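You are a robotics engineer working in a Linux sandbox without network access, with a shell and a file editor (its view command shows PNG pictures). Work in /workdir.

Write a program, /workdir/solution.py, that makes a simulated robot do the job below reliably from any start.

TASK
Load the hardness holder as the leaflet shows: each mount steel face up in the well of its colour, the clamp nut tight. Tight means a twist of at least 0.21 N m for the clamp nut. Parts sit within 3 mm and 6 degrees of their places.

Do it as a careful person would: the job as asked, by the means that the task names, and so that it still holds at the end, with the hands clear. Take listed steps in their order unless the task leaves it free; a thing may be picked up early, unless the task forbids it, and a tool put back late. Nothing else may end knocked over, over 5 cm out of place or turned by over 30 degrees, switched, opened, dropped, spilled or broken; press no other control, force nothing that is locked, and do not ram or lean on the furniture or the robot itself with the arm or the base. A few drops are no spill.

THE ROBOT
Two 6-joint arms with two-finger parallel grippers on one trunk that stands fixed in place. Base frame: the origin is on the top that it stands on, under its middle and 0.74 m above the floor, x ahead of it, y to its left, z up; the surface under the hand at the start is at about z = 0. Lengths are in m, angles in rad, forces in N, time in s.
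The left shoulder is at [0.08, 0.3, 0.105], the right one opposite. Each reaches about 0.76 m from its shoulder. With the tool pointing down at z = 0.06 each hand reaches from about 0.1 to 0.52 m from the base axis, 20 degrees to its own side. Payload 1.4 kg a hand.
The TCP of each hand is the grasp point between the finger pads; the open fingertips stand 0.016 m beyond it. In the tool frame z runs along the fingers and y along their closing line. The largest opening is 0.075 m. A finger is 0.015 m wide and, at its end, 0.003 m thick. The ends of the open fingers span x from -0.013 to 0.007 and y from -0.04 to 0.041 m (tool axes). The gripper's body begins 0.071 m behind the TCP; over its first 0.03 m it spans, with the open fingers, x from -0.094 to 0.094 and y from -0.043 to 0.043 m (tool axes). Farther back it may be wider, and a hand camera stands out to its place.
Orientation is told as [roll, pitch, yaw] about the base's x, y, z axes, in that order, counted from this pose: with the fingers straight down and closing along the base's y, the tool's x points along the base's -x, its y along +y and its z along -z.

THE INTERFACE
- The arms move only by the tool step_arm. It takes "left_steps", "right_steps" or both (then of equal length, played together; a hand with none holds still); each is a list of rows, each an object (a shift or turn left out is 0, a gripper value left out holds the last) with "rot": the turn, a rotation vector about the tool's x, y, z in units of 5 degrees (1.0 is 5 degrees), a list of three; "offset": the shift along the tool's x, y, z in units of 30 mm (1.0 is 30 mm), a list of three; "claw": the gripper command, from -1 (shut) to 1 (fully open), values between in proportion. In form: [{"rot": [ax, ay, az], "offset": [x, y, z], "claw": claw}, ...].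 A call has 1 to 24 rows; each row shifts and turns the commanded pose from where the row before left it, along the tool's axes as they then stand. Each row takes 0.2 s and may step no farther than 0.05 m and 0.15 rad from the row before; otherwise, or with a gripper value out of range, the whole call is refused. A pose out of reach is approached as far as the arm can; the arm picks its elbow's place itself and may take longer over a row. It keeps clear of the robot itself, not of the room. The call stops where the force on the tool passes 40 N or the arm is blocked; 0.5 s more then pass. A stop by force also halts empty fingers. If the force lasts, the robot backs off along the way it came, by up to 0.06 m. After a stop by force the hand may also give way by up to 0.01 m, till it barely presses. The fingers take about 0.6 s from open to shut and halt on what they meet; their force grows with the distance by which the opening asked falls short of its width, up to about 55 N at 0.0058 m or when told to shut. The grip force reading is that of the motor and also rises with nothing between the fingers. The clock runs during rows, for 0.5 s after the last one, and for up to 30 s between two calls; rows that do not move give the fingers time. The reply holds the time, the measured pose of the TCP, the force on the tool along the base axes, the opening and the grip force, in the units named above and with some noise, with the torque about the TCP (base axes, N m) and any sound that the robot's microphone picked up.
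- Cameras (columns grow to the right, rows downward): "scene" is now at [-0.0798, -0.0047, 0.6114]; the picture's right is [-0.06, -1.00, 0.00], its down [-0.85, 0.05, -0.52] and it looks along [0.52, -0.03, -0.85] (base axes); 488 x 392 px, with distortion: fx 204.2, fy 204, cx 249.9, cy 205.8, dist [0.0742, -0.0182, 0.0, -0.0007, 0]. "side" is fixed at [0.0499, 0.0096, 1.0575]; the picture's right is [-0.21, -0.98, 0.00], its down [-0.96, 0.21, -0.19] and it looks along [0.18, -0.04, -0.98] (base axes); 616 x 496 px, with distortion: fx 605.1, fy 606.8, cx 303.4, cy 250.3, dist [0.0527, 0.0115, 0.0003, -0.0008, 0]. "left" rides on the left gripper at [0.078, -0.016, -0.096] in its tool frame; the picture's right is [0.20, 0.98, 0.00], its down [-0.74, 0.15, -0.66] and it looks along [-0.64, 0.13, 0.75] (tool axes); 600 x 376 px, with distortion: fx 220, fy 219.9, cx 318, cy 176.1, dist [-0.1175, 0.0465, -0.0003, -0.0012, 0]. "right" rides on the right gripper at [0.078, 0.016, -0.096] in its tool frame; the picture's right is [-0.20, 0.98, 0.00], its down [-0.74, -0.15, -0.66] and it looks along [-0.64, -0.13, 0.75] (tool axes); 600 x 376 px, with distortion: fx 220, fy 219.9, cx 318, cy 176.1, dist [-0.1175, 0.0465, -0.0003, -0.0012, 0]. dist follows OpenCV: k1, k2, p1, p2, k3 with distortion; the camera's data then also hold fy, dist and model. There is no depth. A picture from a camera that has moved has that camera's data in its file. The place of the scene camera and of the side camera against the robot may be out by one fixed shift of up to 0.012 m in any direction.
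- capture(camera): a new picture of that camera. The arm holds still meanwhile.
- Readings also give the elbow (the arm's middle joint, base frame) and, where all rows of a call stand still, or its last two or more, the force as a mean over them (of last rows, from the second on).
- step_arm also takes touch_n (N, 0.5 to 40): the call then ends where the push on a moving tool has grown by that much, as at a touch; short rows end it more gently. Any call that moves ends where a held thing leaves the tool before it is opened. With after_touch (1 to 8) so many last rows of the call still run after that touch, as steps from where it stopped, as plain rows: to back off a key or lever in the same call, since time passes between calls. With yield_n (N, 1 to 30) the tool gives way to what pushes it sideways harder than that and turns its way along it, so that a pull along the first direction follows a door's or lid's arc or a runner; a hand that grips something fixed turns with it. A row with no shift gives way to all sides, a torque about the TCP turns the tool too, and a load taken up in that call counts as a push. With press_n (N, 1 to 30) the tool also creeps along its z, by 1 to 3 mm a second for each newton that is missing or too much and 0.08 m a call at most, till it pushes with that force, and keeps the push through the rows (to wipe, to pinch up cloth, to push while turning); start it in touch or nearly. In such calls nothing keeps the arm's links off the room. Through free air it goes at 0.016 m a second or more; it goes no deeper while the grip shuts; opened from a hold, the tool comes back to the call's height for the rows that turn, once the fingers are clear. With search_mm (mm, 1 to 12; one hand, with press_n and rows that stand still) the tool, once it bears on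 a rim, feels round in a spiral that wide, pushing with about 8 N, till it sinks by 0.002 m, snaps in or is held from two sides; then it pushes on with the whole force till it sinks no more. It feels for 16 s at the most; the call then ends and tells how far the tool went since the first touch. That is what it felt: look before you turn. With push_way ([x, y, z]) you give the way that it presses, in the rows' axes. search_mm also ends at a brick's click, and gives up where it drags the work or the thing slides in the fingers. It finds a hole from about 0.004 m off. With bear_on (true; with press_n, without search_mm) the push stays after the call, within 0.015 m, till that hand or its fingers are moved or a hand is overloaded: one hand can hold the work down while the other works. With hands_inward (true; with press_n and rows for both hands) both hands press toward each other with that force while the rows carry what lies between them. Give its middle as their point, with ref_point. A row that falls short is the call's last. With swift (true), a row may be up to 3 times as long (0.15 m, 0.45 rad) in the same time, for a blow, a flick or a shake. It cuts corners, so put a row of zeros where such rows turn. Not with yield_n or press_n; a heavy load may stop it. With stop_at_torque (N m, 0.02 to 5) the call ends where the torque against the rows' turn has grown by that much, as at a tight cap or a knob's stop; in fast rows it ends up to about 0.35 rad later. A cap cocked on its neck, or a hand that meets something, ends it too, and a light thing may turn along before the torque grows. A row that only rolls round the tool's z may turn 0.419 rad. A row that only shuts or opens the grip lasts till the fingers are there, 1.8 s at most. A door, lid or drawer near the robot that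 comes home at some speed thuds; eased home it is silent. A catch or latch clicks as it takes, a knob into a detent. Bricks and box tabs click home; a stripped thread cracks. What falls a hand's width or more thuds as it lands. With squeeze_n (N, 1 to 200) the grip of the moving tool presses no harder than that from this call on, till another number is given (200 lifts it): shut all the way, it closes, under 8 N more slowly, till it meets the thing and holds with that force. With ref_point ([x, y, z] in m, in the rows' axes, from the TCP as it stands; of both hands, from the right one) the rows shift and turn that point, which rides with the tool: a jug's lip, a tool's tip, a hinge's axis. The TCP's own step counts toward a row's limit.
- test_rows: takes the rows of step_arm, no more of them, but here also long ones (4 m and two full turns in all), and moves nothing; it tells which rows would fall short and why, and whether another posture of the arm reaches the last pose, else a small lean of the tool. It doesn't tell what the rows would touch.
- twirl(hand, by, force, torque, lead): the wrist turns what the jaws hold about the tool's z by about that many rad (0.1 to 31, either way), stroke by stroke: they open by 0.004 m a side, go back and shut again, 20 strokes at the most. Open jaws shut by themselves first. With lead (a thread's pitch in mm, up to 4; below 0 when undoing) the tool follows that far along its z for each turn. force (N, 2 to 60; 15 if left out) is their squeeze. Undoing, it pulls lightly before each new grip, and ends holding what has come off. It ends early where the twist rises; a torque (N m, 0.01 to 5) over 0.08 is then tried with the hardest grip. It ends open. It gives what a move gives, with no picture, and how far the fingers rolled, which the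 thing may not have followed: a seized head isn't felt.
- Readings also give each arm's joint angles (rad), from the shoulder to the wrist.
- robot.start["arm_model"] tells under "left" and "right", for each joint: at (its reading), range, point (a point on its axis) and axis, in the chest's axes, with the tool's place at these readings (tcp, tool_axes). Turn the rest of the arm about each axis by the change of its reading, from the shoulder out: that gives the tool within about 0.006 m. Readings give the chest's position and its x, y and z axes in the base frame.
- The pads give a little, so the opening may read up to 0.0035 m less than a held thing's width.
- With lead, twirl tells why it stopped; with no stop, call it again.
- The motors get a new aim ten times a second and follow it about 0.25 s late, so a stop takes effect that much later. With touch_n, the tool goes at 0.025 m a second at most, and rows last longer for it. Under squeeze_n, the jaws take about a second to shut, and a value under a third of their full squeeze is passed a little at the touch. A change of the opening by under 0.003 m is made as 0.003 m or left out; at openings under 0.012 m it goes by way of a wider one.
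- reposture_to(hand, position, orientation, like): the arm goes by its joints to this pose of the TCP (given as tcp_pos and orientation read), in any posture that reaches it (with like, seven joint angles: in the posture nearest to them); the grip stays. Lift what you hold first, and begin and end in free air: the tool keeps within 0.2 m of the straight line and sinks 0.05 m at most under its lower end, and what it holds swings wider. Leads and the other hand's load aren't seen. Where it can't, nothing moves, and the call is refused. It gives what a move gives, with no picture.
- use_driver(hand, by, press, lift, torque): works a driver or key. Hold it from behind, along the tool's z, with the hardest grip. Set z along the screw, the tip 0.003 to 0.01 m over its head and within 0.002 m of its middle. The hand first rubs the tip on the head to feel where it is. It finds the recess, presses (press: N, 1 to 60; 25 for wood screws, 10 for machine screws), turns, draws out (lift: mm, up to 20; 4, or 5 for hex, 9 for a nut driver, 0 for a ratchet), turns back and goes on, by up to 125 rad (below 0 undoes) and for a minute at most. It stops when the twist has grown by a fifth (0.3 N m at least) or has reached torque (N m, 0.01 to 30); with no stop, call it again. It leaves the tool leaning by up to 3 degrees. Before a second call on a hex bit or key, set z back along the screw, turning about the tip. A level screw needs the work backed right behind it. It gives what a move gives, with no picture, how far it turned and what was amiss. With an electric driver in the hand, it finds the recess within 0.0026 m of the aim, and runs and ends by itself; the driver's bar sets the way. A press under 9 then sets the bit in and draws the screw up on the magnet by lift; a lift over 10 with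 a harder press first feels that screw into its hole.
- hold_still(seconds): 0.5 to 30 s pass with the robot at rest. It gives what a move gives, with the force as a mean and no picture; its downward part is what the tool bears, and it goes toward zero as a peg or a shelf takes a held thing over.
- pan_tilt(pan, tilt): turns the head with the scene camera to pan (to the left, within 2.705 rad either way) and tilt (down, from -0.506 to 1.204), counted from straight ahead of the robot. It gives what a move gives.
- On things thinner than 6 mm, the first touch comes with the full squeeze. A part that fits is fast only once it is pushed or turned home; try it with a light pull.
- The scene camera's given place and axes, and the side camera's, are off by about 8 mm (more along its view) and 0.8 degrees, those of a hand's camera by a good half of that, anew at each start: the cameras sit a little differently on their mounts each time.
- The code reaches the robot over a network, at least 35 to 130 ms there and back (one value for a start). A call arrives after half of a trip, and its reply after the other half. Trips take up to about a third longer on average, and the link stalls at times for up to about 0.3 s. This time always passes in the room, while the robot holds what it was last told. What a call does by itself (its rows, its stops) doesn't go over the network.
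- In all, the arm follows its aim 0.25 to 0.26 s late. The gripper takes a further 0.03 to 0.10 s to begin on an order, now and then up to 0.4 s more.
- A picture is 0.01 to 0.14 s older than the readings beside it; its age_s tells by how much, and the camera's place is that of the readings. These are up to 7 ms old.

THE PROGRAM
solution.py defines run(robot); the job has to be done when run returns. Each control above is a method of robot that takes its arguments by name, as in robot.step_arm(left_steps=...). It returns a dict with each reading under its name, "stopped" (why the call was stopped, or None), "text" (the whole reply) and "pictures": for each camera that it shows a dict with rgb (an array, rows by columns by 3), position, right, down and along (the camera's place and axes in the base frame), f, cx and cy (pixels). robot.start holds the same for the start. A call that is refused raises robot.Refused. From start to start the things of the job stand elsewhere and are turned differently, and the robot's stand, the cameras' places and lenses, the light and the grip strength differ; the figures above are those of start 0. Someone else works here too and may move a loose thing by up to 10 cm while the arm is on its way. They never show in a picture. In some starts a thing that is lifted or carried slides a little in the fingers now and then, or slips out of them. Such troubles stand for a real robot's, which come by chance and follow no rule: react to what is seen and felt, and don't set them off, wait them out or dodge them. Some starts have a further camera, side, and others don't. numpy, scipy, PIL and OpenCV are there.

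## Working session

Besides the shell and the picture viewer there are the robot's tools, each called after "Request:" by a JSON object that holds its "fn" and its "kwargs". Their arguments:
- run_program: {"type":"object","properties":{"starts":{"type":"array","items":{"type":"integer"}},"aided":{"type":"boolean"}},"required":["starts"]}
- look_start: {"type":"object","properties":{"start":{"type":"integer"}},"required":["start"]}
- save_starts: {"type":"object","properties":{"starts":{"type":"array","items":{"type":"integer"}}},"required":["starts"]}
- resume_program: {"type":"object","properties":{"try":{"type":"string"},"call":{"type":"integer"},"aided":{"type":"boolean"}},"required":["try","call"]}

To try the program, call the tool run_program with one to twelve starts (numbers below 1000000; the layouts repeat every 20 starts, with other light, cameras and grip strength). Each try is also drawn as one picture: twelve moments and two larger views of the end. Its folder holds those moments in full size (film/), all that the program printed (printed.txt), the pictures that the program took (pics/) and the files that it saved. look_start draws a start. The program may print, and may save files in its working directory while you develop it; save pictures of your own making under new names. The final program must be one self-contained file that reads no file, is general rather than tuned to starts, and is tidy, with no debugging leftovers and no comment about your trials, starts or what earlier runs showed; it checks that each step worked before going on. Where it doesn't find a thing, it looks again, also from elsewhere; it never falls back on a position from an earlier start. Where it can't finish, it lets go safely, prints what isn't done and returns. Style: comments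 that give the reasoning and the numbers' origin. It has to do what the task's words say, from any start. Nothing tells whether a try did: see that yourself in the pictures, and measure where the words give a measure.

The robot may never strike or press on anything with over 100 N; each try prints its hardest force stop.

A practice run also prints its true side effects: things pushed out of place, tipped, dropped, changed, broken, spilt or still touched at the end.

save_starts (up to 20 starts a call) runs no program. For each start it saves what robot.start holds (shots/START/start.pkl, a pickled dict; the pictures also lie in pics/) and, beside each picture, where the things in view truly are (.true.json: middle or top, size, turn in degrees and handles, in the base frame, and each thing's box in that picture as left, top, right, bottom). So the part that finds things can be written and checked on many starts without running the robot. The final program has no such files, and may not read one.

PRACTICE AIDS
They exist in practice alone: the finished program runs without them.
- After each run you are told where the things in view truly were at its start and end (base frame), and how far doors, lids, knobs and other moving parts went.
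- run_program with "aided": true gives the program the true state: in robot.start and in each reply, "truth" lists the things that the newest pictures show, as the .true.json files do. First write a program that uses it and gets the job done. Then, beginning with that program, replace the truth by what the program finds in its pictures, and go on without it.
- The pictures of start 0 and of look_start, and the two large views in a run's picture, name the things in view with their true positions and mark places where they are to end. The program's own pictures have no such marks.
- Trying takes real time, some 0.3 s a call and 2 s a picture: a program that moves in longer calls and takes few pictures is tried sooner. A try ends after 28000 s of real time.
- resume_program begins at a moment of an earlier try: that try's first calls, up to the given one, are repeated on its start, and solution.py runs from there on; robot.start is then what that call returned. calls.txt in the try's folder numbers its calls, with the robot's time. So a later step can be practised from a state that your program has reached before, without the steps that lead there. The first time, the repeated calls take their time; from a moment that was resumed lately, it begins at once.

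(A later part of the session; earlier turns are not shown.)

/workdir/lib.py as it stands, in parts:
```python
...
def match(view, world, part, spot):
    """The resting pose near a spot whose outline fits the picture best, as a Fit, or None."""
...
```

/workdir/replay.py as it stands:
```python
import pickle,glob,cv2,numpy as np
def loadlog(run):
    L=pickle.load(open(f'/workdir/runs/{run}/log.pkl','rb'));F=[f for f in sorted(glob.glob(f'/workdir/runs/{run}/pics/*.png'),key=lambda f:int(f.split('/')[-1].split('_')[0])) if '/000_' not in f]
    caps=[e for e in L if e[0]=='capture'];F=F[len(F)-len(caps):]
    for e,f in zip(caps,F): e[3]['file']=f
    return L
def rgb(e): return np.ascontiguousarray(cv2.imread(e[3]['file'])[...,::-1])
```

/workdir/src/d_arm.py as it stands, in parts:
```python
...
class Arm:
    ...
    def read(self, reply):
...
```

```bash
cd /workdir; grep -n "plan\|INTERR\|GAVE\|STUCK\|twists\|SEATED" runs/020_start84/out.txt | cut -c1-200 | head -90
```

```text
13:39 plan green (114.2 125.5 20.0 T0 y-81) q3.4 seen true(114 125 20 T0 y-81) left cost 0.0 yaw 300 pitch 0 FINAL [46.8 27.  32. ] T0
32:73   STUCK
39:86 SEATED green (46.6 27.1 32.0 T0 y-0) q1.0 seen true(47 27 32 T0 y0)
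40:86 plan yellow (19.4 121.1 19.9 T0 y125) q3.6 seen true(19 121 20 T0 y125) left cost 0.0 yaw 336 pitch 0 FINAL [-46.8  27.   32. ] T0
69:140   STUCK
74:148   STUCK
79:156   STUCK
80:156 INTERRUPTED the part does not go in
84:164 plan yellow (12.9 163.2 20.0 T0 y14) q5.0 seen true(13 163 20 T0 y15) left cost 0.0 yaw 225 pitch 0 FINAL [-46.8  27.   32. ] T0
105:201 SEATED yellow (-46.9 26.7 32.1 T0 y-0) q1.0 seen true(-47 27 32 T0 y1)
106:201 plan black (102.0 265.4 20.0 T0 y48) q2.1 seen true(102 266 20 T0 y50) left cost 0.0 yaw 255 pitch 0 FINAL [ -0. -54.  32.] T0
127:238 SEATED black (0.5 -53.7 31.8 T0 y-0) q1.0 seen true(0 -54 32 T0 y1)
128:238 plan red (-78.7 -274.6 20.0 T0 y-91) q3.7 seen true(-78 -274 20 T0 y-90) right cost 0.3 yaw 419 pitch 8 FINAL [ 46.8 -27.   32. ] T0
147:274   STUCK
154:287 SEATED red (47.0 -27.1 32.0 T0 y0) q1.0 seen true(47 -27 32 T0 y0)
155:287 plan blue (-126.9 -235.4 10.0 T0 y-160) q4.3 seen true(-125 -235 10 T0 y-160) right cost 3.0 yaw 0 pitch 16 FINAL [ 0. 54. 32.] T0
170:316 SEATED blue (0.1 54.0 32.0 T0 y-0) q1.0 seen true(0 54 32 T0 y-1)
171:316 plan white (-128.6 294.2 10.0 T0 y3) q2.6 seen true(-137 286 10 T0 y3) left cost 9.5 yaw 15 pitch 32 relay [-20.  220.   23.7] T16
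173:322 INTERRUPTED things are not as they were seen before
174:322 plan white (-137.3 289.9 11.3 T0 y2) q1.0 seen true(-137 286 10 T0 y3) left cost 21.8 yaw 45 pitch 24 relay [-20.  130.   23.7] T16
175:327 INTERRUPTED the robot would meet itself
176:327 plan white (-137.3 289.9 11.3 T0 y2) q1.0 seen true(-137 286 10 T0 y3) left cost 24.5 yaw 30 pitch 40 relay [ 15.  130.   23.7] T16
182:338 INTERRUPTED something holds the hand back
183:340 plan white (-136.9 290.8 7.2 T0 y0) q1.0 seen true(-137 286 10 T0 y3) left cost 26.7 yaw 30 pitch 40 relay [ 15.  190.   23.7] T16
189:351 INTERRUPTED something holds the hand back
190:353 plan white (-137.0 292.0 7.3 T0 y-0) q1.0 seen true(-137 286 10 T0 y3) left cost 28.7 yaw 30 pitch 40 relay [-20.  130.   23.7] T16
196:364 INTERRUPTED something holds the hand back
197:366 plan white (-136.6 290.8 7.0 T0 y-0) q1.0 seen true(-137 286 10 T0 y3) left cost 29.8 yaw 45 pitch 32 relay [-20.  130.   23.7] T16
207:387 plan white (-20.4 222.4 20.1 T0 y17) q4.9 seen true(-20 222 20 T0 y17) left cost 0.0 yaw 315 pitch 0 FINAL [-46.8 -27.   32. ] T0
228:424 SEATED white (-47.2 -26.8 31.9 T0 y0) q1.0 seen true(-47 -27 32 T0 y1)
230:426 SEATED green (46.6 27.0 32.0 T0 y-0) q1.0 seen true(47 27 32 T0 y0)
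232:426 SEATED blue (-0.1 54.0 32.0 T0 y-1) q1.0 seen true(0 54 32 T0 y-1)
234:426 SEATED yellow (-47.0 26.6 32.0 T0 y0) q1.0 seen true(-47 27 32 T0 y1)
236:426 SEATED white (-46.9 -27.1 32.0 T0 y0) q1.0 seen true(-47 -27 32 T0 y1)
238:426 SEATED black (-0.1 -54.0 32.0 T0 y1) q1.0 seen true(0 -54 32 T0 y1)
240:426 SEATED red (46.9 -27.0 32.0 T0 y0) q1.0 seen true(47 -27 32 T0 y0)
241:426 plan second (125.3 216.7 27.0 T0 y0) q4.7  true(125 216 27 T0 y-92) left cost 0.0 yaw 300 pitch 0 FINAL [-66.   0.  39.] T0
254:446   STUCK
265:466   STUCK
270:474   STUCK
271:474 INTERRUPTED the part does not go in
275:483 plan second (-59.6 219.5 27.0 T0 y60) q4.4  true(-59 219 27 T0 y-33) left cost 0.0 yaw 300 pitch 0 FINAL [-66.   0.  39.] T0
306:544 plan second (-68.8 -9.3 36.0 T90 y81) q2.6 inferred true(-69 -11 36 T90 y-98) left cost 10.1 yaw 261 pitch -40 FINAL [-66.   0.  39.] T0
311:552 INTERRUPTED the part is not where it was
313:554 plan second (-68.9 -10.2 36.0 T90 y82) q3.4 inferred true(-69 -11 36 T90 y-98) left cost 11.8 yaw 262 pitch -40 FINAL [-66.   0.  39.] T0
325:578 plan second (117.2 219.2 27.0 T0 y-90) q3.3 inferred true(118 220 27 T180 y77) left cost 0.0 yaw 255 pitch 0 FINAL [-66.   0.  39.] T0
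344:611   STUCK
496:961 GAVE UP the second guide pin would not go to its place
497:961 plan first (124.3 -87.5 27.0 T0 y0) q3.6  true(124 -88 27 T0 y9) right cost 0.2 yaw 0 pitch -8 FINAL [66.  0. 39.] T0
512:988 SEATED first (65.5 -0.3 38.8 T0 y45) q1.0  true(66 0 39 T0 y55)
548:1071 plan second (21.1 -430.8 17.0 T0 y-36) q1.5 inferred true(66 0 39 T0 y55) right cost 16.6 yaw -126 pitch 0 FINAL [-66.   0.  39.] T0
550:1073 INTERRUPTED the part is not where it was
```

```bash
cd /workdir; sed -n 32,52p runs/020_start98/out.txt | cut -c1-260; echo; sed -n 385,395p runs/020_start98/out.txt | cut -c1-260; cat sh.py; cat st.py
```

```text
71 plan white (123.6 175.4 20.0 T0 y0) q2.8 seen true(124 175 20 T0 y1) left cost 0.5 yaw 285 pitch -8 FINAL [-46.8 -27.   32. ] T0
75   pick white (124.5 175.3 19.9 T0 y-0) q1.0 seen true(124 175 20 T0 y1) fix 0.72/347 err [ -3.6  -3.9 -28.8]
77   pick white (124.4 174.2 19.7 T0 y-0) q1.0 seen true(124 175 20 T0 y1) fix 0.72/353 err [ -5.2   0.8 -20.2]
79   pick white (124.7 174.3 19.5 T0 y-1) q1.0 seen true(124 175 20 T0 y1) fix 0.71/335 err [-0.6 -0.6 -0.5]
81   shut 28.5
82   feel white (124.3 173.9 19.1 T0 y-0) q1.0 seen true(123 175 20 T0 y1) fix 0.65/392 sup 0.87 grip [ 0.4  0.2 15.6] [-7.9  0.1] gap 28.5 F [ 0.9 -0.7  4.5]
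84   feel white (121.9 176.2 46.0 T1 y0) q1.0 seen true(121 177 47 T1 y1) fix 0.68/401 sup 0.81 grip [ 0.4  0.4 15.5] [-7.9  0.1] gap 28.5 F [-0.8 -0.1 -2.6]
84 put white (121.9 176.2 46.0 T1 y0) q1.0 seen true(121 177 47 T1 y1) left cost 0.5 yaw 0 pitch 0 FINAL [-46.8 -27.   32. ] T0
86   feel white (-53.5 -26.9 44.6 T1 y-1) q1.0 seen true(-54 -27 45 T1 y-1) fix 0.84/345 sup 0.81 grip [ 0.3  0.5 15.5] [-7.9  0.1] gap 28.5 F [ 1.8 -6.7  0. ]
89   feel white (-47.6 -23.7 44.5 T1 y0) q1.0 seen true(-48 -23 46 T1 y1) fix 0.84/307 sup 0.75 grip [ 0.3  0.4 15.6] [-7.9  0.1] gap 28.5 F [ 2.8 -4.2  0.3]
91   feel white (-46.4 -26.2 44.4 T0 y0) q1.0 seen true(-47 -26 46 T0 y1) fix 0.85/346 sup 0.81 grip [ 0.4  0.2 15.6] [-7.9  0.1] gap 28.5 F [-0.9  1.1 -0.2]
91   lined up 0.9 yaw 0.1
93 INTERRUPTED a part has slipped out of the fingers
98 seek white ?
101 seek white ?
103 seek white ?
105 search ['white mount']
107 search ['white mount']
109 search ['white mount']
112 search ['white mount']
115 search ['white mount']

860 search ['white mount']
862 search ['white mount']
866 search ['white mount']
872 search ['white mount']
876 inspect white (-46.7 -22.7 32.0 T0 y19) q2.7 seen true(-46 -27 37 T90 y94)
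876 plan white (-46.7 -22.7 32.0 T0 y19) q2.7 seen true(-46 -27 37 T90 y94) right cost 0.0 yaw 114 pitch 0 FINAL [-46.8 -27.   32. ] T0
878   pick white (-48.6 -25.2 32.0 T0 y19) q1.0 seen true(-46 -27 37 T90 y94) fix 0.89/351 err [ -1.5  -2.2 -34.5]
880   pick white (-48.6 -25.2 32.0 T0 y19) q0.0 seen true(-46 -27 37 T90 y94) fix 0.88/319 err [ -0.2  -0.8 -17.4]
880 INTERRUPTED the part is not where it was
882 inspect white ?
884 seek white ?
import sys,cv2,numpy as np
from replay import loadlog,rgb
from mont import montage
def pics(run,ns,cols=3,scale=1,crop=None,path='v/a.png'):
    L={e[1]:e for e in loadlog(run) if e[0]=='capture'}
    ims=[rgb(L[n]) for n in ns if n in L];lab=[n for n in ns if n in L]
    if crop: ims=[im[crop[0]:crop[1],crop[2]:crop[3]] for im in ims]
    montage(ims,cols,path,scale,lab)
if __name__=='__main__':
    a=sys.argv
    if len(a)>3: pics(a[1],eval(a[2]),int(a[3]),2,eval(a[4]) if len(a)>4 else (20,230,170,440))
    else: pics(a[1],eval(a[2]))
import pickle
from lib import *
np.set_printoptions(precision=2,suppress=True,linewidth=200)
def state(run,N=None):
    H,S=pickle.load(open(f'runs/{run}/states.pkl','rb'));N=max(S) if N is None else max(k for k in S if k<=N);st=pickle.loads(S[N]);w=World();A=[]
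    for p,d in zip(w.parts,st['parts']): p.__dict__.update(d)
    for d in st['arms']:
        a=Arm.__new__(Arm);a.__dict__.update(d);a.world=w;a.held=None if d['held'] is None else w.parts[d['held']];A.append(a)
    return w,A,st['arm']
```

```bash
cd /workdir; sed -n 241,365p runs/020_start84/out.txt | cut -c1-250
```

```text
426 plan second (125.3 216.7 27.0 T0 y0) q4.7  true(125 216 27 T0 y-92) left cost 0.0 yaw 300 pitch 0 FINAL [-66.   0.  39.] T0
428   pick second (125.2 216.8 26.9 T0 y0) q1.0  true(125 216 27 T0 y-92) fix 0.67/266 err [ -2.6  -3.9 -33.1]
430   pick second (125.1 216.3 26.9 T0 y0) q1.0  true(125 216 27 T0 y-92) fix 0.62/243 err [  0.1  -0.1 -16.6]
432   pick second (125.2 216.1 26.7 T0 y0) q1.0  true(125 216 27 T0 y-92) fix 0.50/202 err [ 1.8 -1.   1.3]
434   shut 10.9
435   feel second (125.0 215.8 26.7 T0 y0) q1.0  true(125 216 27 T0 y-92) fix 0.50/199 sup 0.71 grip [-2.1 -0.  19.5] [ 0.3 -0. ] gap 10.9 F [ 0.1 -0.6  4.2]
437   feel second (124.8 215.8 55.7 T0 y-0) q1.0  true(124 216 56 T0 y-93) fix 0.60/272 sup 0.81 grip [-2.7  0.1 19.5] [ 0.3 -0. ] gap 10.9 F [ 0.1  0.3 -2.8]
437 put second (124.8 215.8 55.7 T0 y-0) q1.0  true(124 216 56 T0 y-93) left cost 0.0 yaw 0 pitch 0 FINAL [-66.   0.  39.] T0
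439   feel second (-70.1 0.1 58.9 T1 y14) q1.0  true(-71 0 59 T1 y-79) fix 0.81/245 sup 0.90 grip [-2.8  0.6 19.6] [ 0.3 -0. ] gap 10.9 F [-0.2  0.4  0. ]
442   feel second (-67.3 0.4 51.9 T0 y15) q1.0  true(-67 0 52 T1 y-78) fix 0.79/238 sup 0.86 grip [-2.8  0.6 19.9] [ 0.3 -0. ] gap 10.9 F [-0.1 -0.8  1.3]
444   feel second (-66.2 0.1 49.0 T0 y15) q1.0  true(-67 0 50 T1 y-78) fix 0.81/238 sup 0.94 grip [-3.   0.6 20. ] [ 0.3 -0. ] gap 10.9 F [ 0.3 -1.8  1. ]
444   lined up 0.2 yaw -0.1
446   feel second (-67.3 2.0 45.5 T1 y15) q1.0  true(-68 2 47 T1 y-78) fix 0.78/229 sup 0.91 grip [-3.1  0.6 20.2] [ 0.3 -0. ] gap 10.9 F [ 2.9 -2.5 11.8]
446   STUCK
450   feel second (-68.3 -0.8 53.1 T0 y14) q1.0  true(-69 -1 54 T0 y-78) fix 0.79/242 sup 0.91 grip [-3.2  0.6 20.4] [ 0.3 -0. ] gap 10.9 F [-0.2 -0.6  1.8]
452   feel second (-66.6 1.5 47.9 T0 y15) q1.0  true(-67 1 50 T0 y-78) fix 0.80/237 sup 0.82 grip [-2.9  0.7 20.6] [ 0.3 -0. ] gap 10.9 F [ 0.6 -0.1  0.8]
452   lined up 1.6 yaw 0.1
456   feel second (-67.7 0.0 52.7 T0 y15) q1.0  true(-69 0 54 T1 y-78) fix 0.81/238 sup 0.95 grip [-3.3  0.7 20.6] [ 0.3 -0. ] gap 10.9 F [-0.3 -0.1  1.3]
458   feel second (-66.9 1.2 45.4 T0 y15) q1.0  true(-68 1 47 T1 y-78) fix 0.79/230 sup 0.90 grip [-3.5  0.7 20.7] [ 0.3 -0. ] gap 10.9 F [ 2.  -4.   0.5]
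458   lined up 1.6 yaw -0.0
462   feel second (-68.1 0.1 52.8 T0 y15) q1.0  true(-69 0 54 T0 y-78) fix 0.82/239 sup 0.96 grip [-3.6  0.8 20.9] [ 0.3 -0. ] gap 10.9 F [ 1.4 -4.4  0. ]
464   feel second (-66.1 0.1 49.2 T0 y15) q1.0  true(-67 0 51 T0 y-78) fix 0.81/240 sup 0.93 grip [-3.6  0.7 21.1] [ 0.3 -0. ] gap 10.9 F [-0.6 -0.2  1.1]
464   lined up 0.1 yaw -0.1
466   feel second (-67.0 1.8 44.5 T0 y15) q1.0  true(-68 2 47 T0 y-78) fix 0.79/231 sup 0.84 grip [-3.7  0.8 21.1] [ 0.3 -0. ] gap 10.9 F [ 2.  -2.6 10.7]
466   STUCK
470   feel second (-67.9 -1.4 54.1 T0 y14) q1.0  true(-69 -1 56 T0 y-78) fix 0.81/245 sup 0.96 grip [-3.8  0.8 21.3] [ 0.3 -0. ] gap 10.9 F [-0.1 -0.1  0.1]
472   feel second (-66.3 1.9 47.0 T0 y15) q1.0  true(-68 2 49 T1 y-78) fix 0.79/236 sup 0.85 grip [-3.8  0.8 21.4] [ 0.3 -0. ] gap 10.9 F [-0.3 -0.6  1.4]
472   lined up 2.1 yaw 0.1
474   feel second (-66.8 2.9 44.1 T1 y15) q1.0  true(-68 3 47 T1 y-78) fix 0.79/231 sup 0.93 grip [-3.7  0.8 21.6] [ 0.3 -0. ] gap 10.9 F [ 0.7 -1.6  8.6]
474   STUCK
474 INTERRUPTED the part does not go in
474 put second (-66.8 2.9 44.1 T1 y15) q1.0  true(-68 3 47 T1 y-78) left cost 2.5 yaw 0 pitch 0 relay [-55. 220.  27.] T0
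479   feel second (-56.3 219.7 32.6 T0 y60) q1.0  true(-57 218 35 T0 y-33) fix 0.87/203 sup 0.98 grip [-4.5  0.5 21.8] [ 0.3 -0. ] gap 10.9 F [-0.3  0.5  1.1]
483   set down second (-59.6 219.5 27.0 T0 y60) q4.4  true(-59 219 27 T0 y-33)
483 plan second (-59.6 219.5 27.0 T0 y60) q4.4  true(-59 219 27 T0 y-33) left cost 0.0 yaw 300 pitch 0 FINAL [-66.   0.  39.] T0
486   pick second (-58.9 219.2 26.9 T0 y60) q1.0  true(-59 219 27 T0 y-33) fix 0.53/148 err [  3.2  -1.6 -33.9]
488   pick second (-59.1 219.5 26.8 T0 y60) q1.0  true(-59 219 27 T0 y-33) fix 0.54/129 err [  0.6  -0.1 -16.8]
490   pick second (-59.3 219.3 26.7 T0 y60) q1.0  true(-59 219 27 T0 y-33) fix 0.54/104 err [-0.  -1.  -0.1]
492   shut 10.5
493   feel second (-59.8 218.5 26.4 T0 y60) q1.0  true(-60 219 27 T0 y-32) fix 0.66/122 sup 0.87 grip [-0.9  0.2 20.1] [ 0.2 -0.2] gap 10.5 F [1.6 0.6 5.1]
495   feel second (-60.3 217.7 58.8 T1 y60) q1.0  true(-61 218 60 T1 y-32) fix 0.61/142 sup 0.89 grip [-1.4  0.3 20.2] [ 0.2 -0.2] gap 10.5 F [-0.1  0.4 -2. ]
495 put second (-60.3 217.7 58.8 T1 y60) q1.0  true(-61 218 60 T1 y-32) left cost 0.0 yaw 0 pitch 0 FINAL [-66.   0.  39.] T0
497   feel second (-72.8 -0.9 61.7 T1 y-1) q1.0  true(-72 0 62 T1 y-93) fix 0.75/257 sup 0.67 grip [-1.6  0.1 20.2] [ 0.2 -0.2] gap 10.5 F [ 0.1 -0.2  2. ]
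500   feel second (-65.6 0.3 53.9 T1 y-0) q1.0  true(-65 1 55 T0 y-93) fix 0.78/264 sup 0.85 grip [-1.2  0.3 20.6] [ 0.2 -0.2] gap 10.5 F [-0.8 -0.2  1.2]
502   feel second (-65.0 2.2 48.5 T0 y0) q1.0  true(-65 3 50 T0 y-92) fix 0.78/266 sup 0.87 grip [-1.3  0.4 20.8] [ 0.2 -0.2] gap 10.5 F [-0.4 -0.7  1.4]
502   lined up 2.5 yaw 0.1
506   feel second (-68.5 -1.0 53.0 T0 y-0) q1.0  true(-68 0 55 T1 y-92) fix 0.78/257 sup 0.95 grip [-1.3  0.6 21. ] [ 0.2 -0.2] gap 10.5 F [-0.6  0.   1.6]
508   feel second (-65.4 2.1 47.5 T0 y0) q1.0  true(-65 3 50 T0 y-92) fix 0.78/265 sup 0.83 grip [-1.5  0.6 21.1] [ 0.2 -0.2] gap 10.5 F [ 0.  -0.4  1. ]
508   lined up 2.2 yaw 0.4
512   feel second (-68.9 -0.6 53.5 T0 y-0) q1.0  true(-69 1 56 T1 y-92) fix 0.78/257 sup 0.86 grip [-1.5  0.6 21.3] [ 0.2 -0.2] gap 10.5 F [ 1.2 -2.6 -0.2]
514   feel second (-65.1 2.2 46.1 T0 y0) q1.0  true(-65 4 49 T0 y-92) fix 0.78/264 sup 0.88 grip [-1.7  0.8 21.4] [ 0.2 -0.2] gap 10.5 F [-0.3 -0.3  1. ]
514   lined up 2.5 yaw 0.1
518   feel second (-66.7 1.4 52.2 T0 y-0) q1.0  true(-66 3 55 T1 y-92) fix 0.80/262 sup 0.91 grip [-1.7  0.7 21.6] [ 0.2 -0.2] gap 10.5 F [-0.8 -0.2  2.1]
520   feel second (-65.2 1.4 47.1 T0 y0) q1.0  true(-65 3 50 T1 y-92) fix 0.78/264 sup 0.91 grip [-1.8  0.7 21.7] [ 0.2 -0.2] gap 10.5 F [-0.5 -1.1  1.1]
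520   lined up 1.8 yaw 0.0
526   feel second (-68.0 1.3 51.8 T1 y-0) q1.0  true(-68 3 55 T1 y-92) fix 0.79/260 sup 0.88 grip [-1.8  0.7 21.8] [ 0.2 -0.2] gap 10.5 F [ 1.6 -4.1  0.4]
528   feel second (-67.7 1.0 46.1 T0 y-0) q1.0  true(-67 3 49 T1 y-92) fix 0.78/255 sup 0.91 grip [-2.1  0.8 21.9] [ 0.2 -0.2] gap 10.5 F [ 1.2 -3.4  1.2]
528   lined up 2.1 yaw -0.1
530   feel second (-67.6 2.2 43.4 T0 y-0) q1.0  true(-67 4 47 T1 y-92) fix 0.79/254 sup 0.96 grip [-1.9  0.8 22.1] [ 0.2 -0.2] gap 10.5 F [-0.2 -2.4  9.4]
532   feel second (-67.6 2.4 43.4 T1 y-0) q1.0  true(-67 4 47 T1 y-92) fix 0.78/252 sup 0.96 grip [-1.9  0.8 22.2] [ 0.2 -0.2] gap 10.5 F [ 0.1 -2.6 11.7]
535   check 0.42 34 [-0.   0.1 -0. ]
538   check 0.35 36 [0.1 0.2 0.1]
540   check 0.39 36 [0.2 0.1 0. ]
542 seek second (-69.1 -10.0 36.0 T90 y82) q0.0  true(-69 -11 36 T90 y-98)
544 inspect second (-68.8 -9.3 36.0 T90 y81) q2.6  true(-69 -11 36 T90 y-98)
544 plan second (-68.8 -9.3 36.0 T90 y81) q2.6 inferred true(-69 -11 36 T90 y-98) left cost 10.1 yaw 261 pitch -40 FINAL [-66.   0.  39.] T0
546   pick second (-69.0 -9.4 36.1 T90 y82) q1.0 inferred true(-69 -11 36 T90 y-98) fix 0.54/280 err [-18.4  -1.5 -27. ]
548   pick second (-69.3 -11.8 35.9 T90 y82) q1.0 inferred true(-69 -11 36 T90 y-98) fix 0.49/240 err [ -7.2   1.1 -13. ]
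550   pick second (-68.9 -5.9 36.2 T90 y82) q1.0 inferred true(-69 -11 36 T90 y-98) fix 0.51/190 err [-2.9  1.9  3.6]
552   pick second (-68.9 -5.9 36.2 T90 y82) q0.0 inferred true(-69 -11 36 T90 y-98) fix 0.47/199 err [ 0.3 -0.9  0.8]
552 INTERRUPTED the part is not where it was
554 inspect second (-68.9 -10.2 36.0 T90 y82) q3.4 inferred true(-69 -11 36 T90 y-98)
554 plan second (-68.9 -10.2 36.0 T90 y82) q3.4 inferred true(-69 -11 36 T90 y-98) left cost 11.8 yaw 262 pitch -40 FINAL [-66.   0.  39.] T0
556   pick second (-69.2 -11.7 36.0 T90 y83) q1.0 inferred true(-69 -11 36 T90 y-98) fix 0.51/278 err [-18.2  -1.5 -27.3]
558   pick second (-69.4 -11.7 35.8 T90 y83) q1.0 inferred true(-69 -11 36 T90 y-98) fix 0.51/237 err [ -8.2   0.7 -11.7]
560   pick second (-69.2 -8.4 36.0 T90 y83) q1.0 inferred true(-69 -11 36 T90 y-98) fix 0.50/193 err [-1.  -0.6  1.6]
562   pick second (-69.4 -12.9 35.7 T90 y84) q1.0 inferred true(-69 -11 36 T90 y-98) fix 0.45/194 err [ 1.4 -1.1 -2.7]
564   pick second (-69.3 -8.5 36.0 T90 y83) q1.0 inferred true(-69 -11 36 T90 y-98) fix 0.50/189 err [-2.5  0.6  3.4]
566   shut 10.5
567   feel second (-67.4 -8.5 35.7 T90 y83) q1.0 inferred true(-67 -12 36 T90 y-96) fix 0.53/173 sup 0.30 grip [-1.6 -0.  15.9] [44.   0.7] gap 10.5 F [-0.5  3.1  0.5]
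569   feel second (-68.2 -7.2 65.6 T90 y84) q1.0 inferred true(-68 -11 65 T90 y-96) fix 0.53/256 sup 0.36 grip [-2.1  0.1 15.6] [44.   0.7] gap 10.5 F [-0.9 -0.1 -2.9]
569 put second (-68.2 -7.2 65.6 T90 y84) q1.0 inferred true(-68 -11 65 T90 y-96) left cost 6.0 yaw 0 pitch 0 relay [120.  220.   27.2] T2
574   feel second (118.6 219.4 31.3 T3 y-90) q1.0 inferred true(118 219 29 T177 y77) fix 0.81/110 sup 0.58 grip [-2.2 -0.  15.7] [44.   0.7] gap 10.5 F [-0.7 -0.4  1.3]
578   set down second (117.2 219.2 27.0 T0 y-90) q3.3 inferred true(118 220 27 T180 y77)
578 plan second (117.2 219.2 27.0 T0 y-90) q3.3 inferred true(118 220 27 T180 y77) left cost 0.0 yaw 255 pitch 0 FINAL [-66.   0.  39.] T0
581   pick second (117.5 220.1 26.9 T0 y-90) q1.0 inferred true(118 220 27 T180 y77) fix 0.58/136 err [ -0.3  -2.6 -33.5]
583   pick second (117.7 220.3 26.8 T0 y-90) q1.0 inferred true(118 220 27 T180 y77) fix 0.70/120 err [  0.3   0.1 -18.1]
585   pick second (117.8 219.3 26.7 T0 y-90) q1.0 inferred true(118 220 27 T180 y77) fix 0.76/104 err [ 0.5 -0.6  0.6]
587   shut 10.5
588   feel second (117.4 219.2 26.4 T0 y-90) q1.0 inferred true(118 220 27 T179 y77) fix 0.85/121 sup 0.96 grip [-0.8  0.3 20.4] [0.2 0.1] gap 10.5 F [ 0.  -0.3  5.7]
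590   feel second (118.1 219.2 55.0 T0 y-90) q1.0 inferred true(118 219 56 T179 y78) fix 0.87/177 sup 0.96 grip [-1.2  0.4 20.5] [0.2 0.1] gap 10.5 F [ 0.  -0.5 -1.9]
590 put second (118.1 219.2 55.0 T0 y-90) q1.0 inferred true(118 219 56 T179 y78) left cost 0.0 yaw 0 pitch 0 FINAL [-66.   0.  39.] T0
592   feel second (-70.7 0.1 61.3 T1 y-2) q1.0 inferred true(-71 0 63 T179 y166) fix 0.90/237 sup 0.88 grip [-1.2  0.3 20.8] [0.2 0.1] gap 10.5 F [-0.3 -0.3  1.4]
595   feel second (-66.3 1.4 51.7 T0 y-0) q1.0 inferred true(-67 2 53 T179 y168) fix 0.90/229 sup 0.88 grip [-1.4  0.2 21. ] [0.2 0.1] gap 10.5 F [ 0.5 -0.2  0.1]
597   feel second (-64.5 0.6 49.7 T0 y0) q1.0 inferred true(-65 1 51 T180 y168) fix 0.91/227 sup 0.88 grip [-1.3  0.3 21.2] [0.2 0.1] gap 10.5 F [ 0.6 -0.7  0.5]
597   lined up 1.7 yaw 0.1
601   feel second (-67.2 -1.4 53.6 T0 y-1) q1.0 inferred true(-68 -2 55 T179 y167) fix 0.92/231 sup 0.87 grip [-1.4  0.5 21.3] [0.2 0.1] gap 10.5 F [ 0.  -1.   1.3]
603   feel second (-68.1 1.9 45.9 T1 y-0) q1.0 inferred true(-69 2 48 T179 y168) fix 0.91/220 sup 0.91 grip [-1.6  0.5 21.4] [0.2 0.1] gap 10.5 F [-0.9  0.3 -0.8]
603   lined up 3.0 yaw -0.0
607   feel second (-69.1 0.7 50.8 T0 y-0) q1.0 inferred true(-70 1 53 T179 y168) fix 0.91/228 sup 0.88 grip [-1.7  0.6 21.5] [0.2 0.1] gap 10.5 F [-0.6  0.   0.4]
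609   feel second (-66.5 0.6 47.8 T0 y0) q1.0 inferred true(-68 0 50 T180 y168) fix 0.90/226 sup 0.89 grip [-1.6  0.6 21.7] [0.2 0.1] gap 10.5 F [ 0.1 -0.1  1.1]
609   lined up 0.8 yaw 0.0
611   feel second (-67.5 2.0 44.6 T0 y-0) q1.0 inferred true(-69 2 47 T179 y168) fix 0.90/219 sup 0.91 grip [-1.8  0.6 21.8] [0.2 0.1] gap 10.5 F [ 1.2 -0.7  8.3]
611   STUCK
615   feel second (-68.6 -0.8 51.3 T1 y-1) q1.0 inferred true(-70 -1 54 T179 y167) fix 0.91/226 sup 0.89 grip [-2.1  0.5 21.9] [0.2 0.1] gap 10.5 F [-0.2  0.   1.9]
617   feel second (-67.6 0.4 44.5 T0 y0) q1.0 inferred true(-69 0 47 T179 y168) fix 0.91/221 sup 0.93 grip [-2.1  0.5 22.1] [0.2 0.1] gap 10.5 F [ 1.3 -3.3  0.8]
617   lined up 1.8 yaw 0.1
623   feel second (-67.0 0.1 54.0 T0 y-0) q1.0 inferred true(-69 0 57 T180 y168) fix 0.90/232 sup 0.87 grip [-2.   0.4 22.3] [0.2 0.1] gap 10.5 F [0.1 0.6 1.4]
625   feel second (-66.7 0.3 48.3 T0 y0) q1.0 inferred true(-68 0 51 T179 y168) fix 0.91/224 sup 0.88 grip [-2.   0.6 22.3] [0.2 0.1] gap 10.5 F [-1.  -0.3  1.1]
625   lined up 0.9 yaw 0.1
627   feel second (-67.8 1.7 43.9 T0 y0) q1.0 inferred true(-69 2 47 T179 y168) fix 0.91/219 sup 0.91 grip [-1.9  0.6 22.4] [0.2 0.1] gap 10.5 F [ 1.8 -0.4  9. ]
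629   feel second (-67.7 1.7 43.9 T0 y0) q1.0 inferred true(-69 2 47 T179 y168) fix 0.90/219 sup 0.92 grip [-1.9  0.6 22.4] [0.2 0.1] gap 10.5 F [ 1.4 -2.2 12.1]
632   check 0.43 31 [-0.  0. -0.]
634   check 0.39 34 [ 0.1 -0.   0. ]
636   check 0.38 36 [-0.2 -0.2  0. ]
638 seek second ?
640 seek second ?
642 seek second ?
644 search ['second guide pin']
646 search ['second guide pin']
648 search ['second guide pin']
650 search ['second guide pin']
652 search ['second guide pin']
654 search ['second guide pin']
656 search ['second guide pin']
```

```bash
cd /workdir; cat > t30.py <<'E'
import re,glob,numpy as np,collections
np.set_printoptions(precision=1,suppress=True,linewidth=200)
pat=re.compile(r'(\d+)\s+feel (\w+) \(([-\d. ]+) T(\d+) y(-?\d+)\).*true\(([-\d ]+) T(\d+) y(-?\d+)\).*sup ([\d.]+) grip \[([^\]]+)\] \[([^\]]+)\] gap ([\d.]+)')
D=collections.defaultdict(list)
for f in sorted(glob.glob('runs/019_*/out.txt')+glob.glob('runs/020_*/out.txt')):
    k=0;prev=None;L=open(f).read().split('\n')
    for i,l in enumerate(L):
        if ' shut ' in l: k=0;prev=None
        if 'slipped' in l: print('SLIP',f[5:16],l[:6],'|',L[i-1][:100])
        m=pat.match(l)
        if not m: continue
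        name=m[2];kind={'first':'pin','second':'pin','window':'cover','washer':'washer','clamp':'nut'}.get(name,'mount')
        e=np.array(m[3].split(),float)-np.array(m[6].split(),float);g=np.array(m[10].split(),float);a=np.array(m[11].split(),float)
        if prev is not None and (np.abs(g-prev[0]).max()>1.3 or np.abs(a-prev[1]).max()>3) and 'start72' not in f and 'start63' not in f: print('  jump',f[5:16],m[1],name,k,'dgrip',g-prev[0],'dax',a-prev[1],'err',prev[2],e,'T',m[4],m[7],'sup',m[9])
        prev=g,a,e
        if np.abs(e).max()<6: D[kind,min(k,12)//2].append(e)
        k+=1
for k in sorted(D): E=np.array(D[k]);print(k,len(E),'mean',E.mean(0),'sd',E.std(0))
E
python3 t30.py
```

```text
SLIP 019_start63 244 IN | 243   feel yellow (11.8 358.7 13.2 T90 y86) q1.0 inferred true(12 355 15 T90 y86) fix 0.89/18 sup 0.
  jump 019_start66 150 green 2 dgrip [-1.9  0.   8. ] dax [-5.  0.] err [-1.2 -1.5  9.6] [ 0.6  1.2 -0.8] T 17 17 sup 0.65
SLIP 019_start67 308 IN | 307   feel second (-49.8 163.7 26.1 T0 y-0) q1.0  true(-50 163 27 T0 y-27) fix 0.60/116 sup 0.96 gri
SLIP 019_start72 137 IN | 135 put red (-67.6 -178.9 49.9 T1 y77) q1.0 seen true(-68 -178 51 T1 y77) right cost 0.0 yaw 0 pitch
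  jump 019_start76 75 green 8 dgrip [ 1.7  0.1 -0.3] dax [-5.3  0. ] err [0.8 0.8 1.2] [0.8 2.3 1.5] T 6 0 sup 0.86
  jump 019_start76 95 green 15 dgrip [-1.9  0.1  0.3] dax [ 4.8 -0.1] err [-0.5  2.9  0.3] [0.3 1.3 0.6] T 5 6 sup 0.79
  jump 020_start83 452 washer 2 dgrip [ 2.1  0.2 -2. ] dax [20.2  0. ] err [ 0.3 -0.1  0.4] [ 1.  -1.2  2.1] T 23 0 sup 0.85
  jump 020_start85 373 white 4 dgrip [1.3 0.  4.1] dax [-19.2   0. ] err [-0.8  0.1  1.5] [ 2.5  0.3 -0.5] T 23 3 sup 0.59
  jump 020_start85 377 white 5 dgrip [-3.7  0.2  1.8] dax [15.  0.] err [ 2.5  0.3 -0.5] [-0.4 -0.5 -4.7] T 18 22 sup 0.79
SLIP 020_start98 93 INT | 91   lined up 0.9 yaw 0.1
('cover', 0) 36 mean [-0.1 -0.3  0.4] sd [0.5 0.5 0.5]
('cover', 1) 36 mean [ 0.  -0.8  0.3] sd [0.4 0.6 0.4]
('cover', 2) 36 mean [-0.1 -0.6  0.2] sd [0.4 0.5 0.4]
('cover', 3) 36 mean [ 0.  -0.4  0.2] sd [0.4 0.5 0.4]
('cover', 4) 24 mean [-0.1 -0.4  0.1] sd [0.5 0.6 0.4]
('cover', 5) 7 mean [-0.1 -0.3  0.1] sd [0.3 0.3 0.4]
('cover', 6) 1 mean [-0.3  0.1  0.5] sd [0. 0. 0.]
('mount', 0) 310 mean [-0.1  0.2 -0.4] sd [0.9 1.  0.9]
('mount', 1) 285 mean [ 0.1  0.  -0.8] sd [0.5 0.6 0.8]
('mount', 2) 259 mean [ 0.1  0.  -1. ] sd [0.6 0.6 0.7]
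('mount', 3) 206 mean [ 0.1 -0.  -1. ] sd [0.6 0.7 0.7]
('mount', 4) 121 mean [ 0.1 -0.  -1. ] sd [0.6 0.8 0.8]
('mount', 5) 68 mean [ 0.2 -0.1 -1. ] sd [0.6 0.9 0.8]
('mount', 6) 299 mean [ 0.4 -0.  -0.2] sd [0.9 1.3 1.1]
('nut', 0) 36 mean [0.2 0.3 0.2] sd [0.7 0.6 0.6]
('nut', 1) 36 mean [ 0.3 -0.1  0. ] sd [0.6 0.6 0.8]
('nut', 2) 36 mean [ 0.2 -0.2  0. ] sd [0.5 0.5 0.6]
('nut', 3) 29 mean [ 0.1 -0.2  0. ] sd [0.5 0.6 0.6]
('nut', 4) 15 mean [ 0.1 -0.1  0.1] sd [0.5 0.7 0.5]
('nut', 5) 5 mean [ 0.3  0.1 -0.1] sd [0.6 0.8 0.6]
('nut', 6) 2 mean [ 0.9 -0.8 -0.8] sd [0.  0.1 0. ]
('pin', 0) 93 mean [ 0.1  0.3 -0.3] sd [0.8 0.9 0.5]
('pin', 1) 91 mean [ 0.1 -0.1 -0.8] sd [0.8 0.7 1.1]
('pin', 2) 90 mean [ 0.1  0.  -1.1] sd [0.9 0.7 1. ]
('pin', 3) 76 mean [ 0.1 -0.  -1.2] sd [0.9 0.7 1.1]
('pin', 4) 48 mean [ 0.1 -0.1 -1.5] sd [1.  0.8 1.1]
('pin', 5) 28 mean [ 0.  -0.3 -1.7] sd [1.2 0.8 1.2]
('pin', 6) 851 mean [-0.2 -0.1  0.1] sd [0.9 0.7 1.8]
('washer', 0) 38 mean [ 0.2  0.3 -0. ] sd [0.7 0.8 0.5]
('washer', 1) 38 mean [ 0.   0.  -0.1] sd [0.5 0.6 0.9]
('washer', 2) 38 mean [-0.  -0.1 -0.2] sd [0.6 0.6 0.9]
('washer', 3) 33 mean [-0.1  0.  -0.1] sd [0.7 0.6 0.8]
('washer', 4) 19 mean [-0.1  0.1  0.2] sd [0.7 0.5 1.1]
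('washer', 5) 8 mean [-0.3  0.6  0.4] sd [0.5 0.4 1.1]
('washer', 6) 388 mean [-0.9  0.6  0.8] sd [0.3 0.3 0.4]
```

```bash
cd /workdir; cat vs.py replay.py; cat t25.py | head -40; sed -n '/^36[0-9]/,/^40[0-9]/p' runs/020_start85/out.txt | cut -c1-220 | head -24; grep -n "^4[45][0-9] \|^46[0-9] " runs/020_start83/out.txt | cut -c1-220; grep "^14[0-9] \|^15[0-9] " runs/019_start66/out.txt | cut -c1-220
```

```text
"""views of a logged job run, with masks, worlds and truth"""
import pickle,numpy as np,cv2
from replay import *
import lib as S
np.set_printoptions(precision=1,suppress=True,linewidth=200)
NAMES=dict(mount='polished mount',pin='guide pin',cover='window cover',washer='clamp washer',nut='clamp nut')
class Run:
    def __init__(s,run):
        s.L=loadlog(run);s.V=pickle.load(open(f'/workdir/runs/{run}/views.pkl','rb'));s.caps={e[1]:e for e in s.L if e[0]=='capture'}
        h=[t['centre'] for e in s.L for t in (e[-1].get('truth') or []) if t['name']=='holder base'];s.H=np.array(h[0])*[1,1,0] if h else None
    def view(s,n):
        v=s.V[n];e=s.caps[n];pic=dict(e[3]['pictures'][v['hand']],rgb=rgb(e));w=S.View(pic);w.rgb=pic['rgb']
        a=S.Arm.__new__(S.Arm);a.side=S.SIDE[v['hand']];a.gap=v['gap'];a.camera_place,a.camera_axes=v['cam'];a.mask_gripper(w)
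        w.p,w.R,w.trusted,w.n,w.tool=v['p'],v['R'],v['trusted'],n,v['tool'];w.world=S.World();w.held=None
        for p in w.world.parts:
            p.p,p.R,p.seated=v['parts'][p.name]
            if p.name==v['held']: w.held=p
        return w
    def true(s,n,part,p=None):
        T=s.caps[n][3].get('truth') or [];c=[(np.array(t['centre'])-s.H,t) for t in T if t['name']==NAMES[part.kind]]
        return min(c,key=lambda c:np.linalg.norm(c[0]-(part.p if p is None else p))) if c else (None,None)
def draw(v,pts,c,size=80,k=5):
    u=np.round(v.project(c));im=cv2.resize(cv2.getRectSubPix(v.rgb,(size+1,size+1),tuple(map(float,u))),None,fx=k,fy=k,interpolation=cv2.INTER_CUBIC)
    for x,ok in zip(v.project(pts),v.shows(pts)): cv2.circle(im,tuple(np.round((x-u+size/2+.5)*k-.5).astype(int).tolist()),1,(255,0,255) if ok else (0,255,255),-1)
    return im
import pickle,glob,cv2,numpy as np
def loadlog(run):
    L=pickle.load(open(f'/workdir/runs/{run}/log.pkl','rb'));F=[f for f in sorted(glob.glob(f'/workdir/runs/{run}/pics/*.png'),key=lambda f:int(f.split('/')[-1].split('_')[0])) if '/000_' not in f]
    caps=[e for e in L if e[0]=='capture'];F=F[len(F)-len(caps):]
    for e,f in zip(caps,F): e[3]['file']=f
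    return L
def rgb(e): return np.ascontiguousarray(cv2.imread(e[3]['file'])[...,::-1])
import re,sys,glob,numpy as np
rows=[]
for f in sorted(glob.glob(f'runs/{sys.argv[1]}_*/out.txt')):
    d={}
    for l in open(f):
        m=re.match(r'\d+ SEATED (green|blue|yellow|white|black|red) .* y(-?\d+)\) q.*y(-?\d+)\)',l)
        if m: d.setdefault(m[1],[]).append((int(m[2]),int(m[3])))
    print(f[9:16],' '.join('%s:%s/%d'%(k[:3],','.join(str(a) for a,b in v),v[-1][1]) for k,v in d.items()))
360   pick white (79.1 342.3 18.3 T27 y71) q1.0 seen true(79 342 15 T26 y74) fix 0.80/11 err [-0.4  0.9  0.2]
362   shut 28.6
363   feel white (80.1 342.4 18.4 T27 y71) q1.0 seen true(80 342 15 T27 y74) fix 0.80/14 sup 0.72 grip [-3.8 -0.1 14.7] [38.8  2.7] gap 28.6 F [ 2.6 -0.3 -0.5]
365   feel white (78.8 343.1 47.5 T27 y71) q1.0 seen true(79 342 45 T27 y74) fix 0.66/27 sup 0.68 grip [-3.7 -0.3 14.7] [38.8  2.7] gap 28.6 F [ 0.4 -0.3 -1.3]
365 put white (78.8 343.1 47.5 T27 y71) q1.0 seen true(79 342 45 T27 y74) left cost 3.7 yaw 0 pitch 0 FINAL [-46.8 -27.   32. ] T0
368   feel white (-52.5 -27.1 54.6 T1 y-1) q1.0 seen true(-52 -27 53 T2 y-1) fix 0.87/359 sup 0.53 grip [-3.7 -0.4 14.8] [38.8  2.7] gap 28.6 F [-0.9 -0.4  1.5]
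371   feel white (-48.8 -25.9 44.5 T0 y-1) q1.0 seen true(-48 -26 43 T3 y0) fix 0.86/337 sup 0.66 grip [-3.9 -0.3 14.6] [38.8  2.7] gap 28.6 F [-0.7 -1.2  2.3]
373   feel white (-43.5 -25.7 38.5 T23 y-0) q1.0 seen true(-46 -26 39 T3 y0) fix 0.84/333 sup 0.59 grip [-2.6 -0.3 18.7] [19.6  2.7] gap 28.6 F [-1.2  4.4 -0.4]
373   lined up 7.2 yaw -0.1
377   feel white (-53.4 -26.5 41.3 T18 y-0) q1.0 seen true(-53 -26 46 T22 y1) fix 0.83/276 sup 0.79 grip [-6.3 -0.1 20.5] [34.6  2.7] gap 28.6 F [0.1 0.3 1.6]
379   feel white (-44.6 -25.6 39.7 T0 y0) q1.0 seen true(-45 -25 44 T5 y1) fix 0.87/321 sup 0.60 grip [-6.8  0.  20.2] [34.6  2.7] gap 28.6 F [ 0.  -0.2  0.8]
379   lined up 2.6 yaw 0.2
383   feel white (-49.5 -27.2 44.1 T0 y0) q1.0 seen true(-50 -27 48 T5 y0) fix 0.85/325 sup 0.73 grip [-6.5  0.  20.4] [34.6  2.7] gap 28.6 F [-1.2 -5.5 -1. ]
385   feel white (-47.2 -26.1 38.7 T0 y0) q1.0 seen true(-48 -26 43 T5 y0) fix 0.86/319 sup 0.75 grip [-6.5  0.2 20.5] [34.6  2.7] gap 28.6 F [-1.1  0.1  0.7]
385   lined up 1.0 yaw 0.3
387   feel white (-46.4 -26.8 34.0 T1 y0) q1.0 seen true(-47 -26 38 T5 y0) fix 0.85/311 sup 0.74 grip [-6.6  0.1 20.4] [34.6  2.7] gap 28.6 F [ 0.6 -1.4  1.8]
389   feel white (-46.2 -26.6 29.3 T1 y0) q1.0 seen true(-47 -26 34 T5 y0) fix 0.84/309 sup 0.80 grip [-6.8  0.  20.3] [34.6  2.7] gap 28.6 F [-0.3 -1.   0.5]
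392   check 0.66 28 [ 0.   0.2 -0. ]
392 SEATED white (-46.7 -26.8 32.0 T0 y0) q1.0 seen true(-46 -27 32 T0 y1)
394   check 0.95 21 [-0.4 -0.7 -0.1]
394 SEATED green (46.3 26.3 31.9 T0 y-0) q1.0 seen true(46 27 32 T0 y0)
394   check 0.77 28 [ 0.1 -0.4 -0.1]
394 SEATED blue (0.1 53.6 31.9 T0 y-0) q1.0 seen true(1 54 32 T0 y-2)
394   check 0.85 24 [ 0.2 -0.8 -0. ]
248:440   pick washer (-49.6 264.2 20.1 T0 y0) q1.0  true(-50 265 20 T0 y0) fix 0.92/96 err [  7.    3.  -42.9]
249:442   pick washer (-49.6 264.5 20.0 T0 y0) q1.0  true(-50 265 20 T0 y0) fix 0.91/88 err [  4.5   0.9 -17.4]
250:444   pick washer (-49.6 264.5 19.9 T0 y0) q1.0  true(-50 265 20 T0 y0) fix 0.91/79 err [ 0.1 -0.7 -0.8]
251:446   shut 26.5
252:447   feel washer (-50.3 264.1 20.1 T0 y0) q1.0  true(-51 264 20 T0 y0) fix 0.91/78 sup 0.79 grip [-1.  -0.1 13.5] [16.2  0.3] gap 26.5 F [ 0.4 -0.5  3.3]
253:449   feel washer (-49.7 262.9 47.4 T0 y-0) q1.0  true(-50 263 47 T1 y0) fix 0.90/96 sup 0.77 grip [-0.9 -0.  13.5] [16.2  0.3] gap 26.5 F [ 0.1 -0.4 -2.7]
254:449 put washer (-49.7 262.9 47.4 T0 y-0) q1.0  true(-50 263 47 T1 y0) right cost 0.4 yaw 0 pitch 0 FINAL [ 0.  0. 64.] T0
255:452   feel washer (3.0 -5.2 97.1 T23 y-167) q1.0  true(2 -4 95 T0 y-166) fix 0.92/274 sup 0.85 grip [ 1.2  0.2 11.5] [36.4  0.3] gap 26.5 F [1.2 0.4 0.6]
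256:455   feel washer (2.5 -2.4 86.6 T0 y-166) q1.0  true(3 -2 84 T23 y-168) fix 0.91/272 sup 0.91 grip [ 1.1  0.3 11.7] [36.4  0.3] gap 26.5 F [0.2 3.8 1. ]
257:457   feel washer (1.1 -1.1 85.7 T1 y-165) q1.0  true(1 -1 84 T24 y-167) fix 0.91/274 sup 0.86 grip [ 1.   0.3 11.8] [36.4  0.3] gap 26.5 F [0.  0.6 5. ]
258:457   lined up 1.6 yaw 0.3
259:461   feel washer (-0.3 -1.8 86.4 T1 y-165) q1.0  true(0 -1 84 T23 y-168) fix 0.92/277 sup 0.86 grip [ 1.   0.3 11.9] [36.4  0.3] gap 26.5 F [ 0.1 -0.1  1.6]
260:463   feel washer (-0.6 0.9 81.7 T0 y-165) q1.0  true(0 1 80 T22 y-167) fix 0.92/271 sup 0.86 grip [ 0.9  0.2 11.9] [36.4  0.3] gap 26.5 F [ 0.  -0.6  1.4]
261:463   lined up 1.1 yaw 0.1
262:465   feel washer (-0.6 -0.6 77.8 T0 y-165) q1.0  true(0 0 76 T23 y-167) fix 0.92/267 sup 0.87 grip [ 0.8  0.2 12. ] [36.4  0.3] gap 26.5 F [1.1 0.7 4.4]
263:467   feel washer (-0.4 -0.6 77.7 T2 y-164) q1.0  true(0 0 76 T23 y-166) fix 0.90/266 sup 0.90 grip [ 0.8  0.3 11.9] [36.4  0.3] gap 26.5 F [-3.5  0.8 11.3]
141   shut 29.3
142   feel green (-108.8 290.4 23.8 T25 y26) q1.0 seen true(-107 290 14 T20 y24) fix 0.00/0 sup 0.61 grip [ 0.6 -0.4  9.4] [31.   1.3] gap 29.3 F [-1.7 -7.2  0.5]
144   feel green (-98.2 315.5 54.6 T25 y25) q1.0 seen true(-97 317 45 T23 y24) fix 0.00/0 sup 0.56 grip [ 0.5 -0.7  9.2] [31.   1.3] gap 29.3 F [-1.7 -4.9 -0.8]
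144 put green (-98.2 315.5 54.6 T25 y25) q1.0 seen true(-97 317 45 T23 y24) right cost 3.2 yaw 0 pitch 0 relay [120.   40.   23.9] T17
150   feel green (120.6 40.2 30.2 T17 y180) q1.0 seen true(120 39 31 T17 y-179) fix 0.87/290 sup 0.65 grip [-1.4 -0.7 17.2] [26.   1.3] gap 29.3 F [1.9 3.1 0.5]
154   set down green (118.1 40.8 20.0 T0 y-180) q4.0 seen true(118 41 20 T0 y-178)
154 plan green (118.1 40.8 20.0 T0 y-180) q4.0 seen true(118 41 20 T0 y-178) right cost 0.0 yaw 120 pitch 0 FINAL [46.8 27.  32. ] T0
156   pick green (117.9 40.9 19.9 T0 y-179) q1.0 seen true(118 41 20 T0 y-178) fix 0.90/323 err [  1.3   5.2 -36. ]
158   pick green (118.0 41.1 19.8 T0 y-179) q1.0 seen true(118 41 20 T0 y-178) fix 0.87/308 err [  0.6   0.6 -18.1]
```

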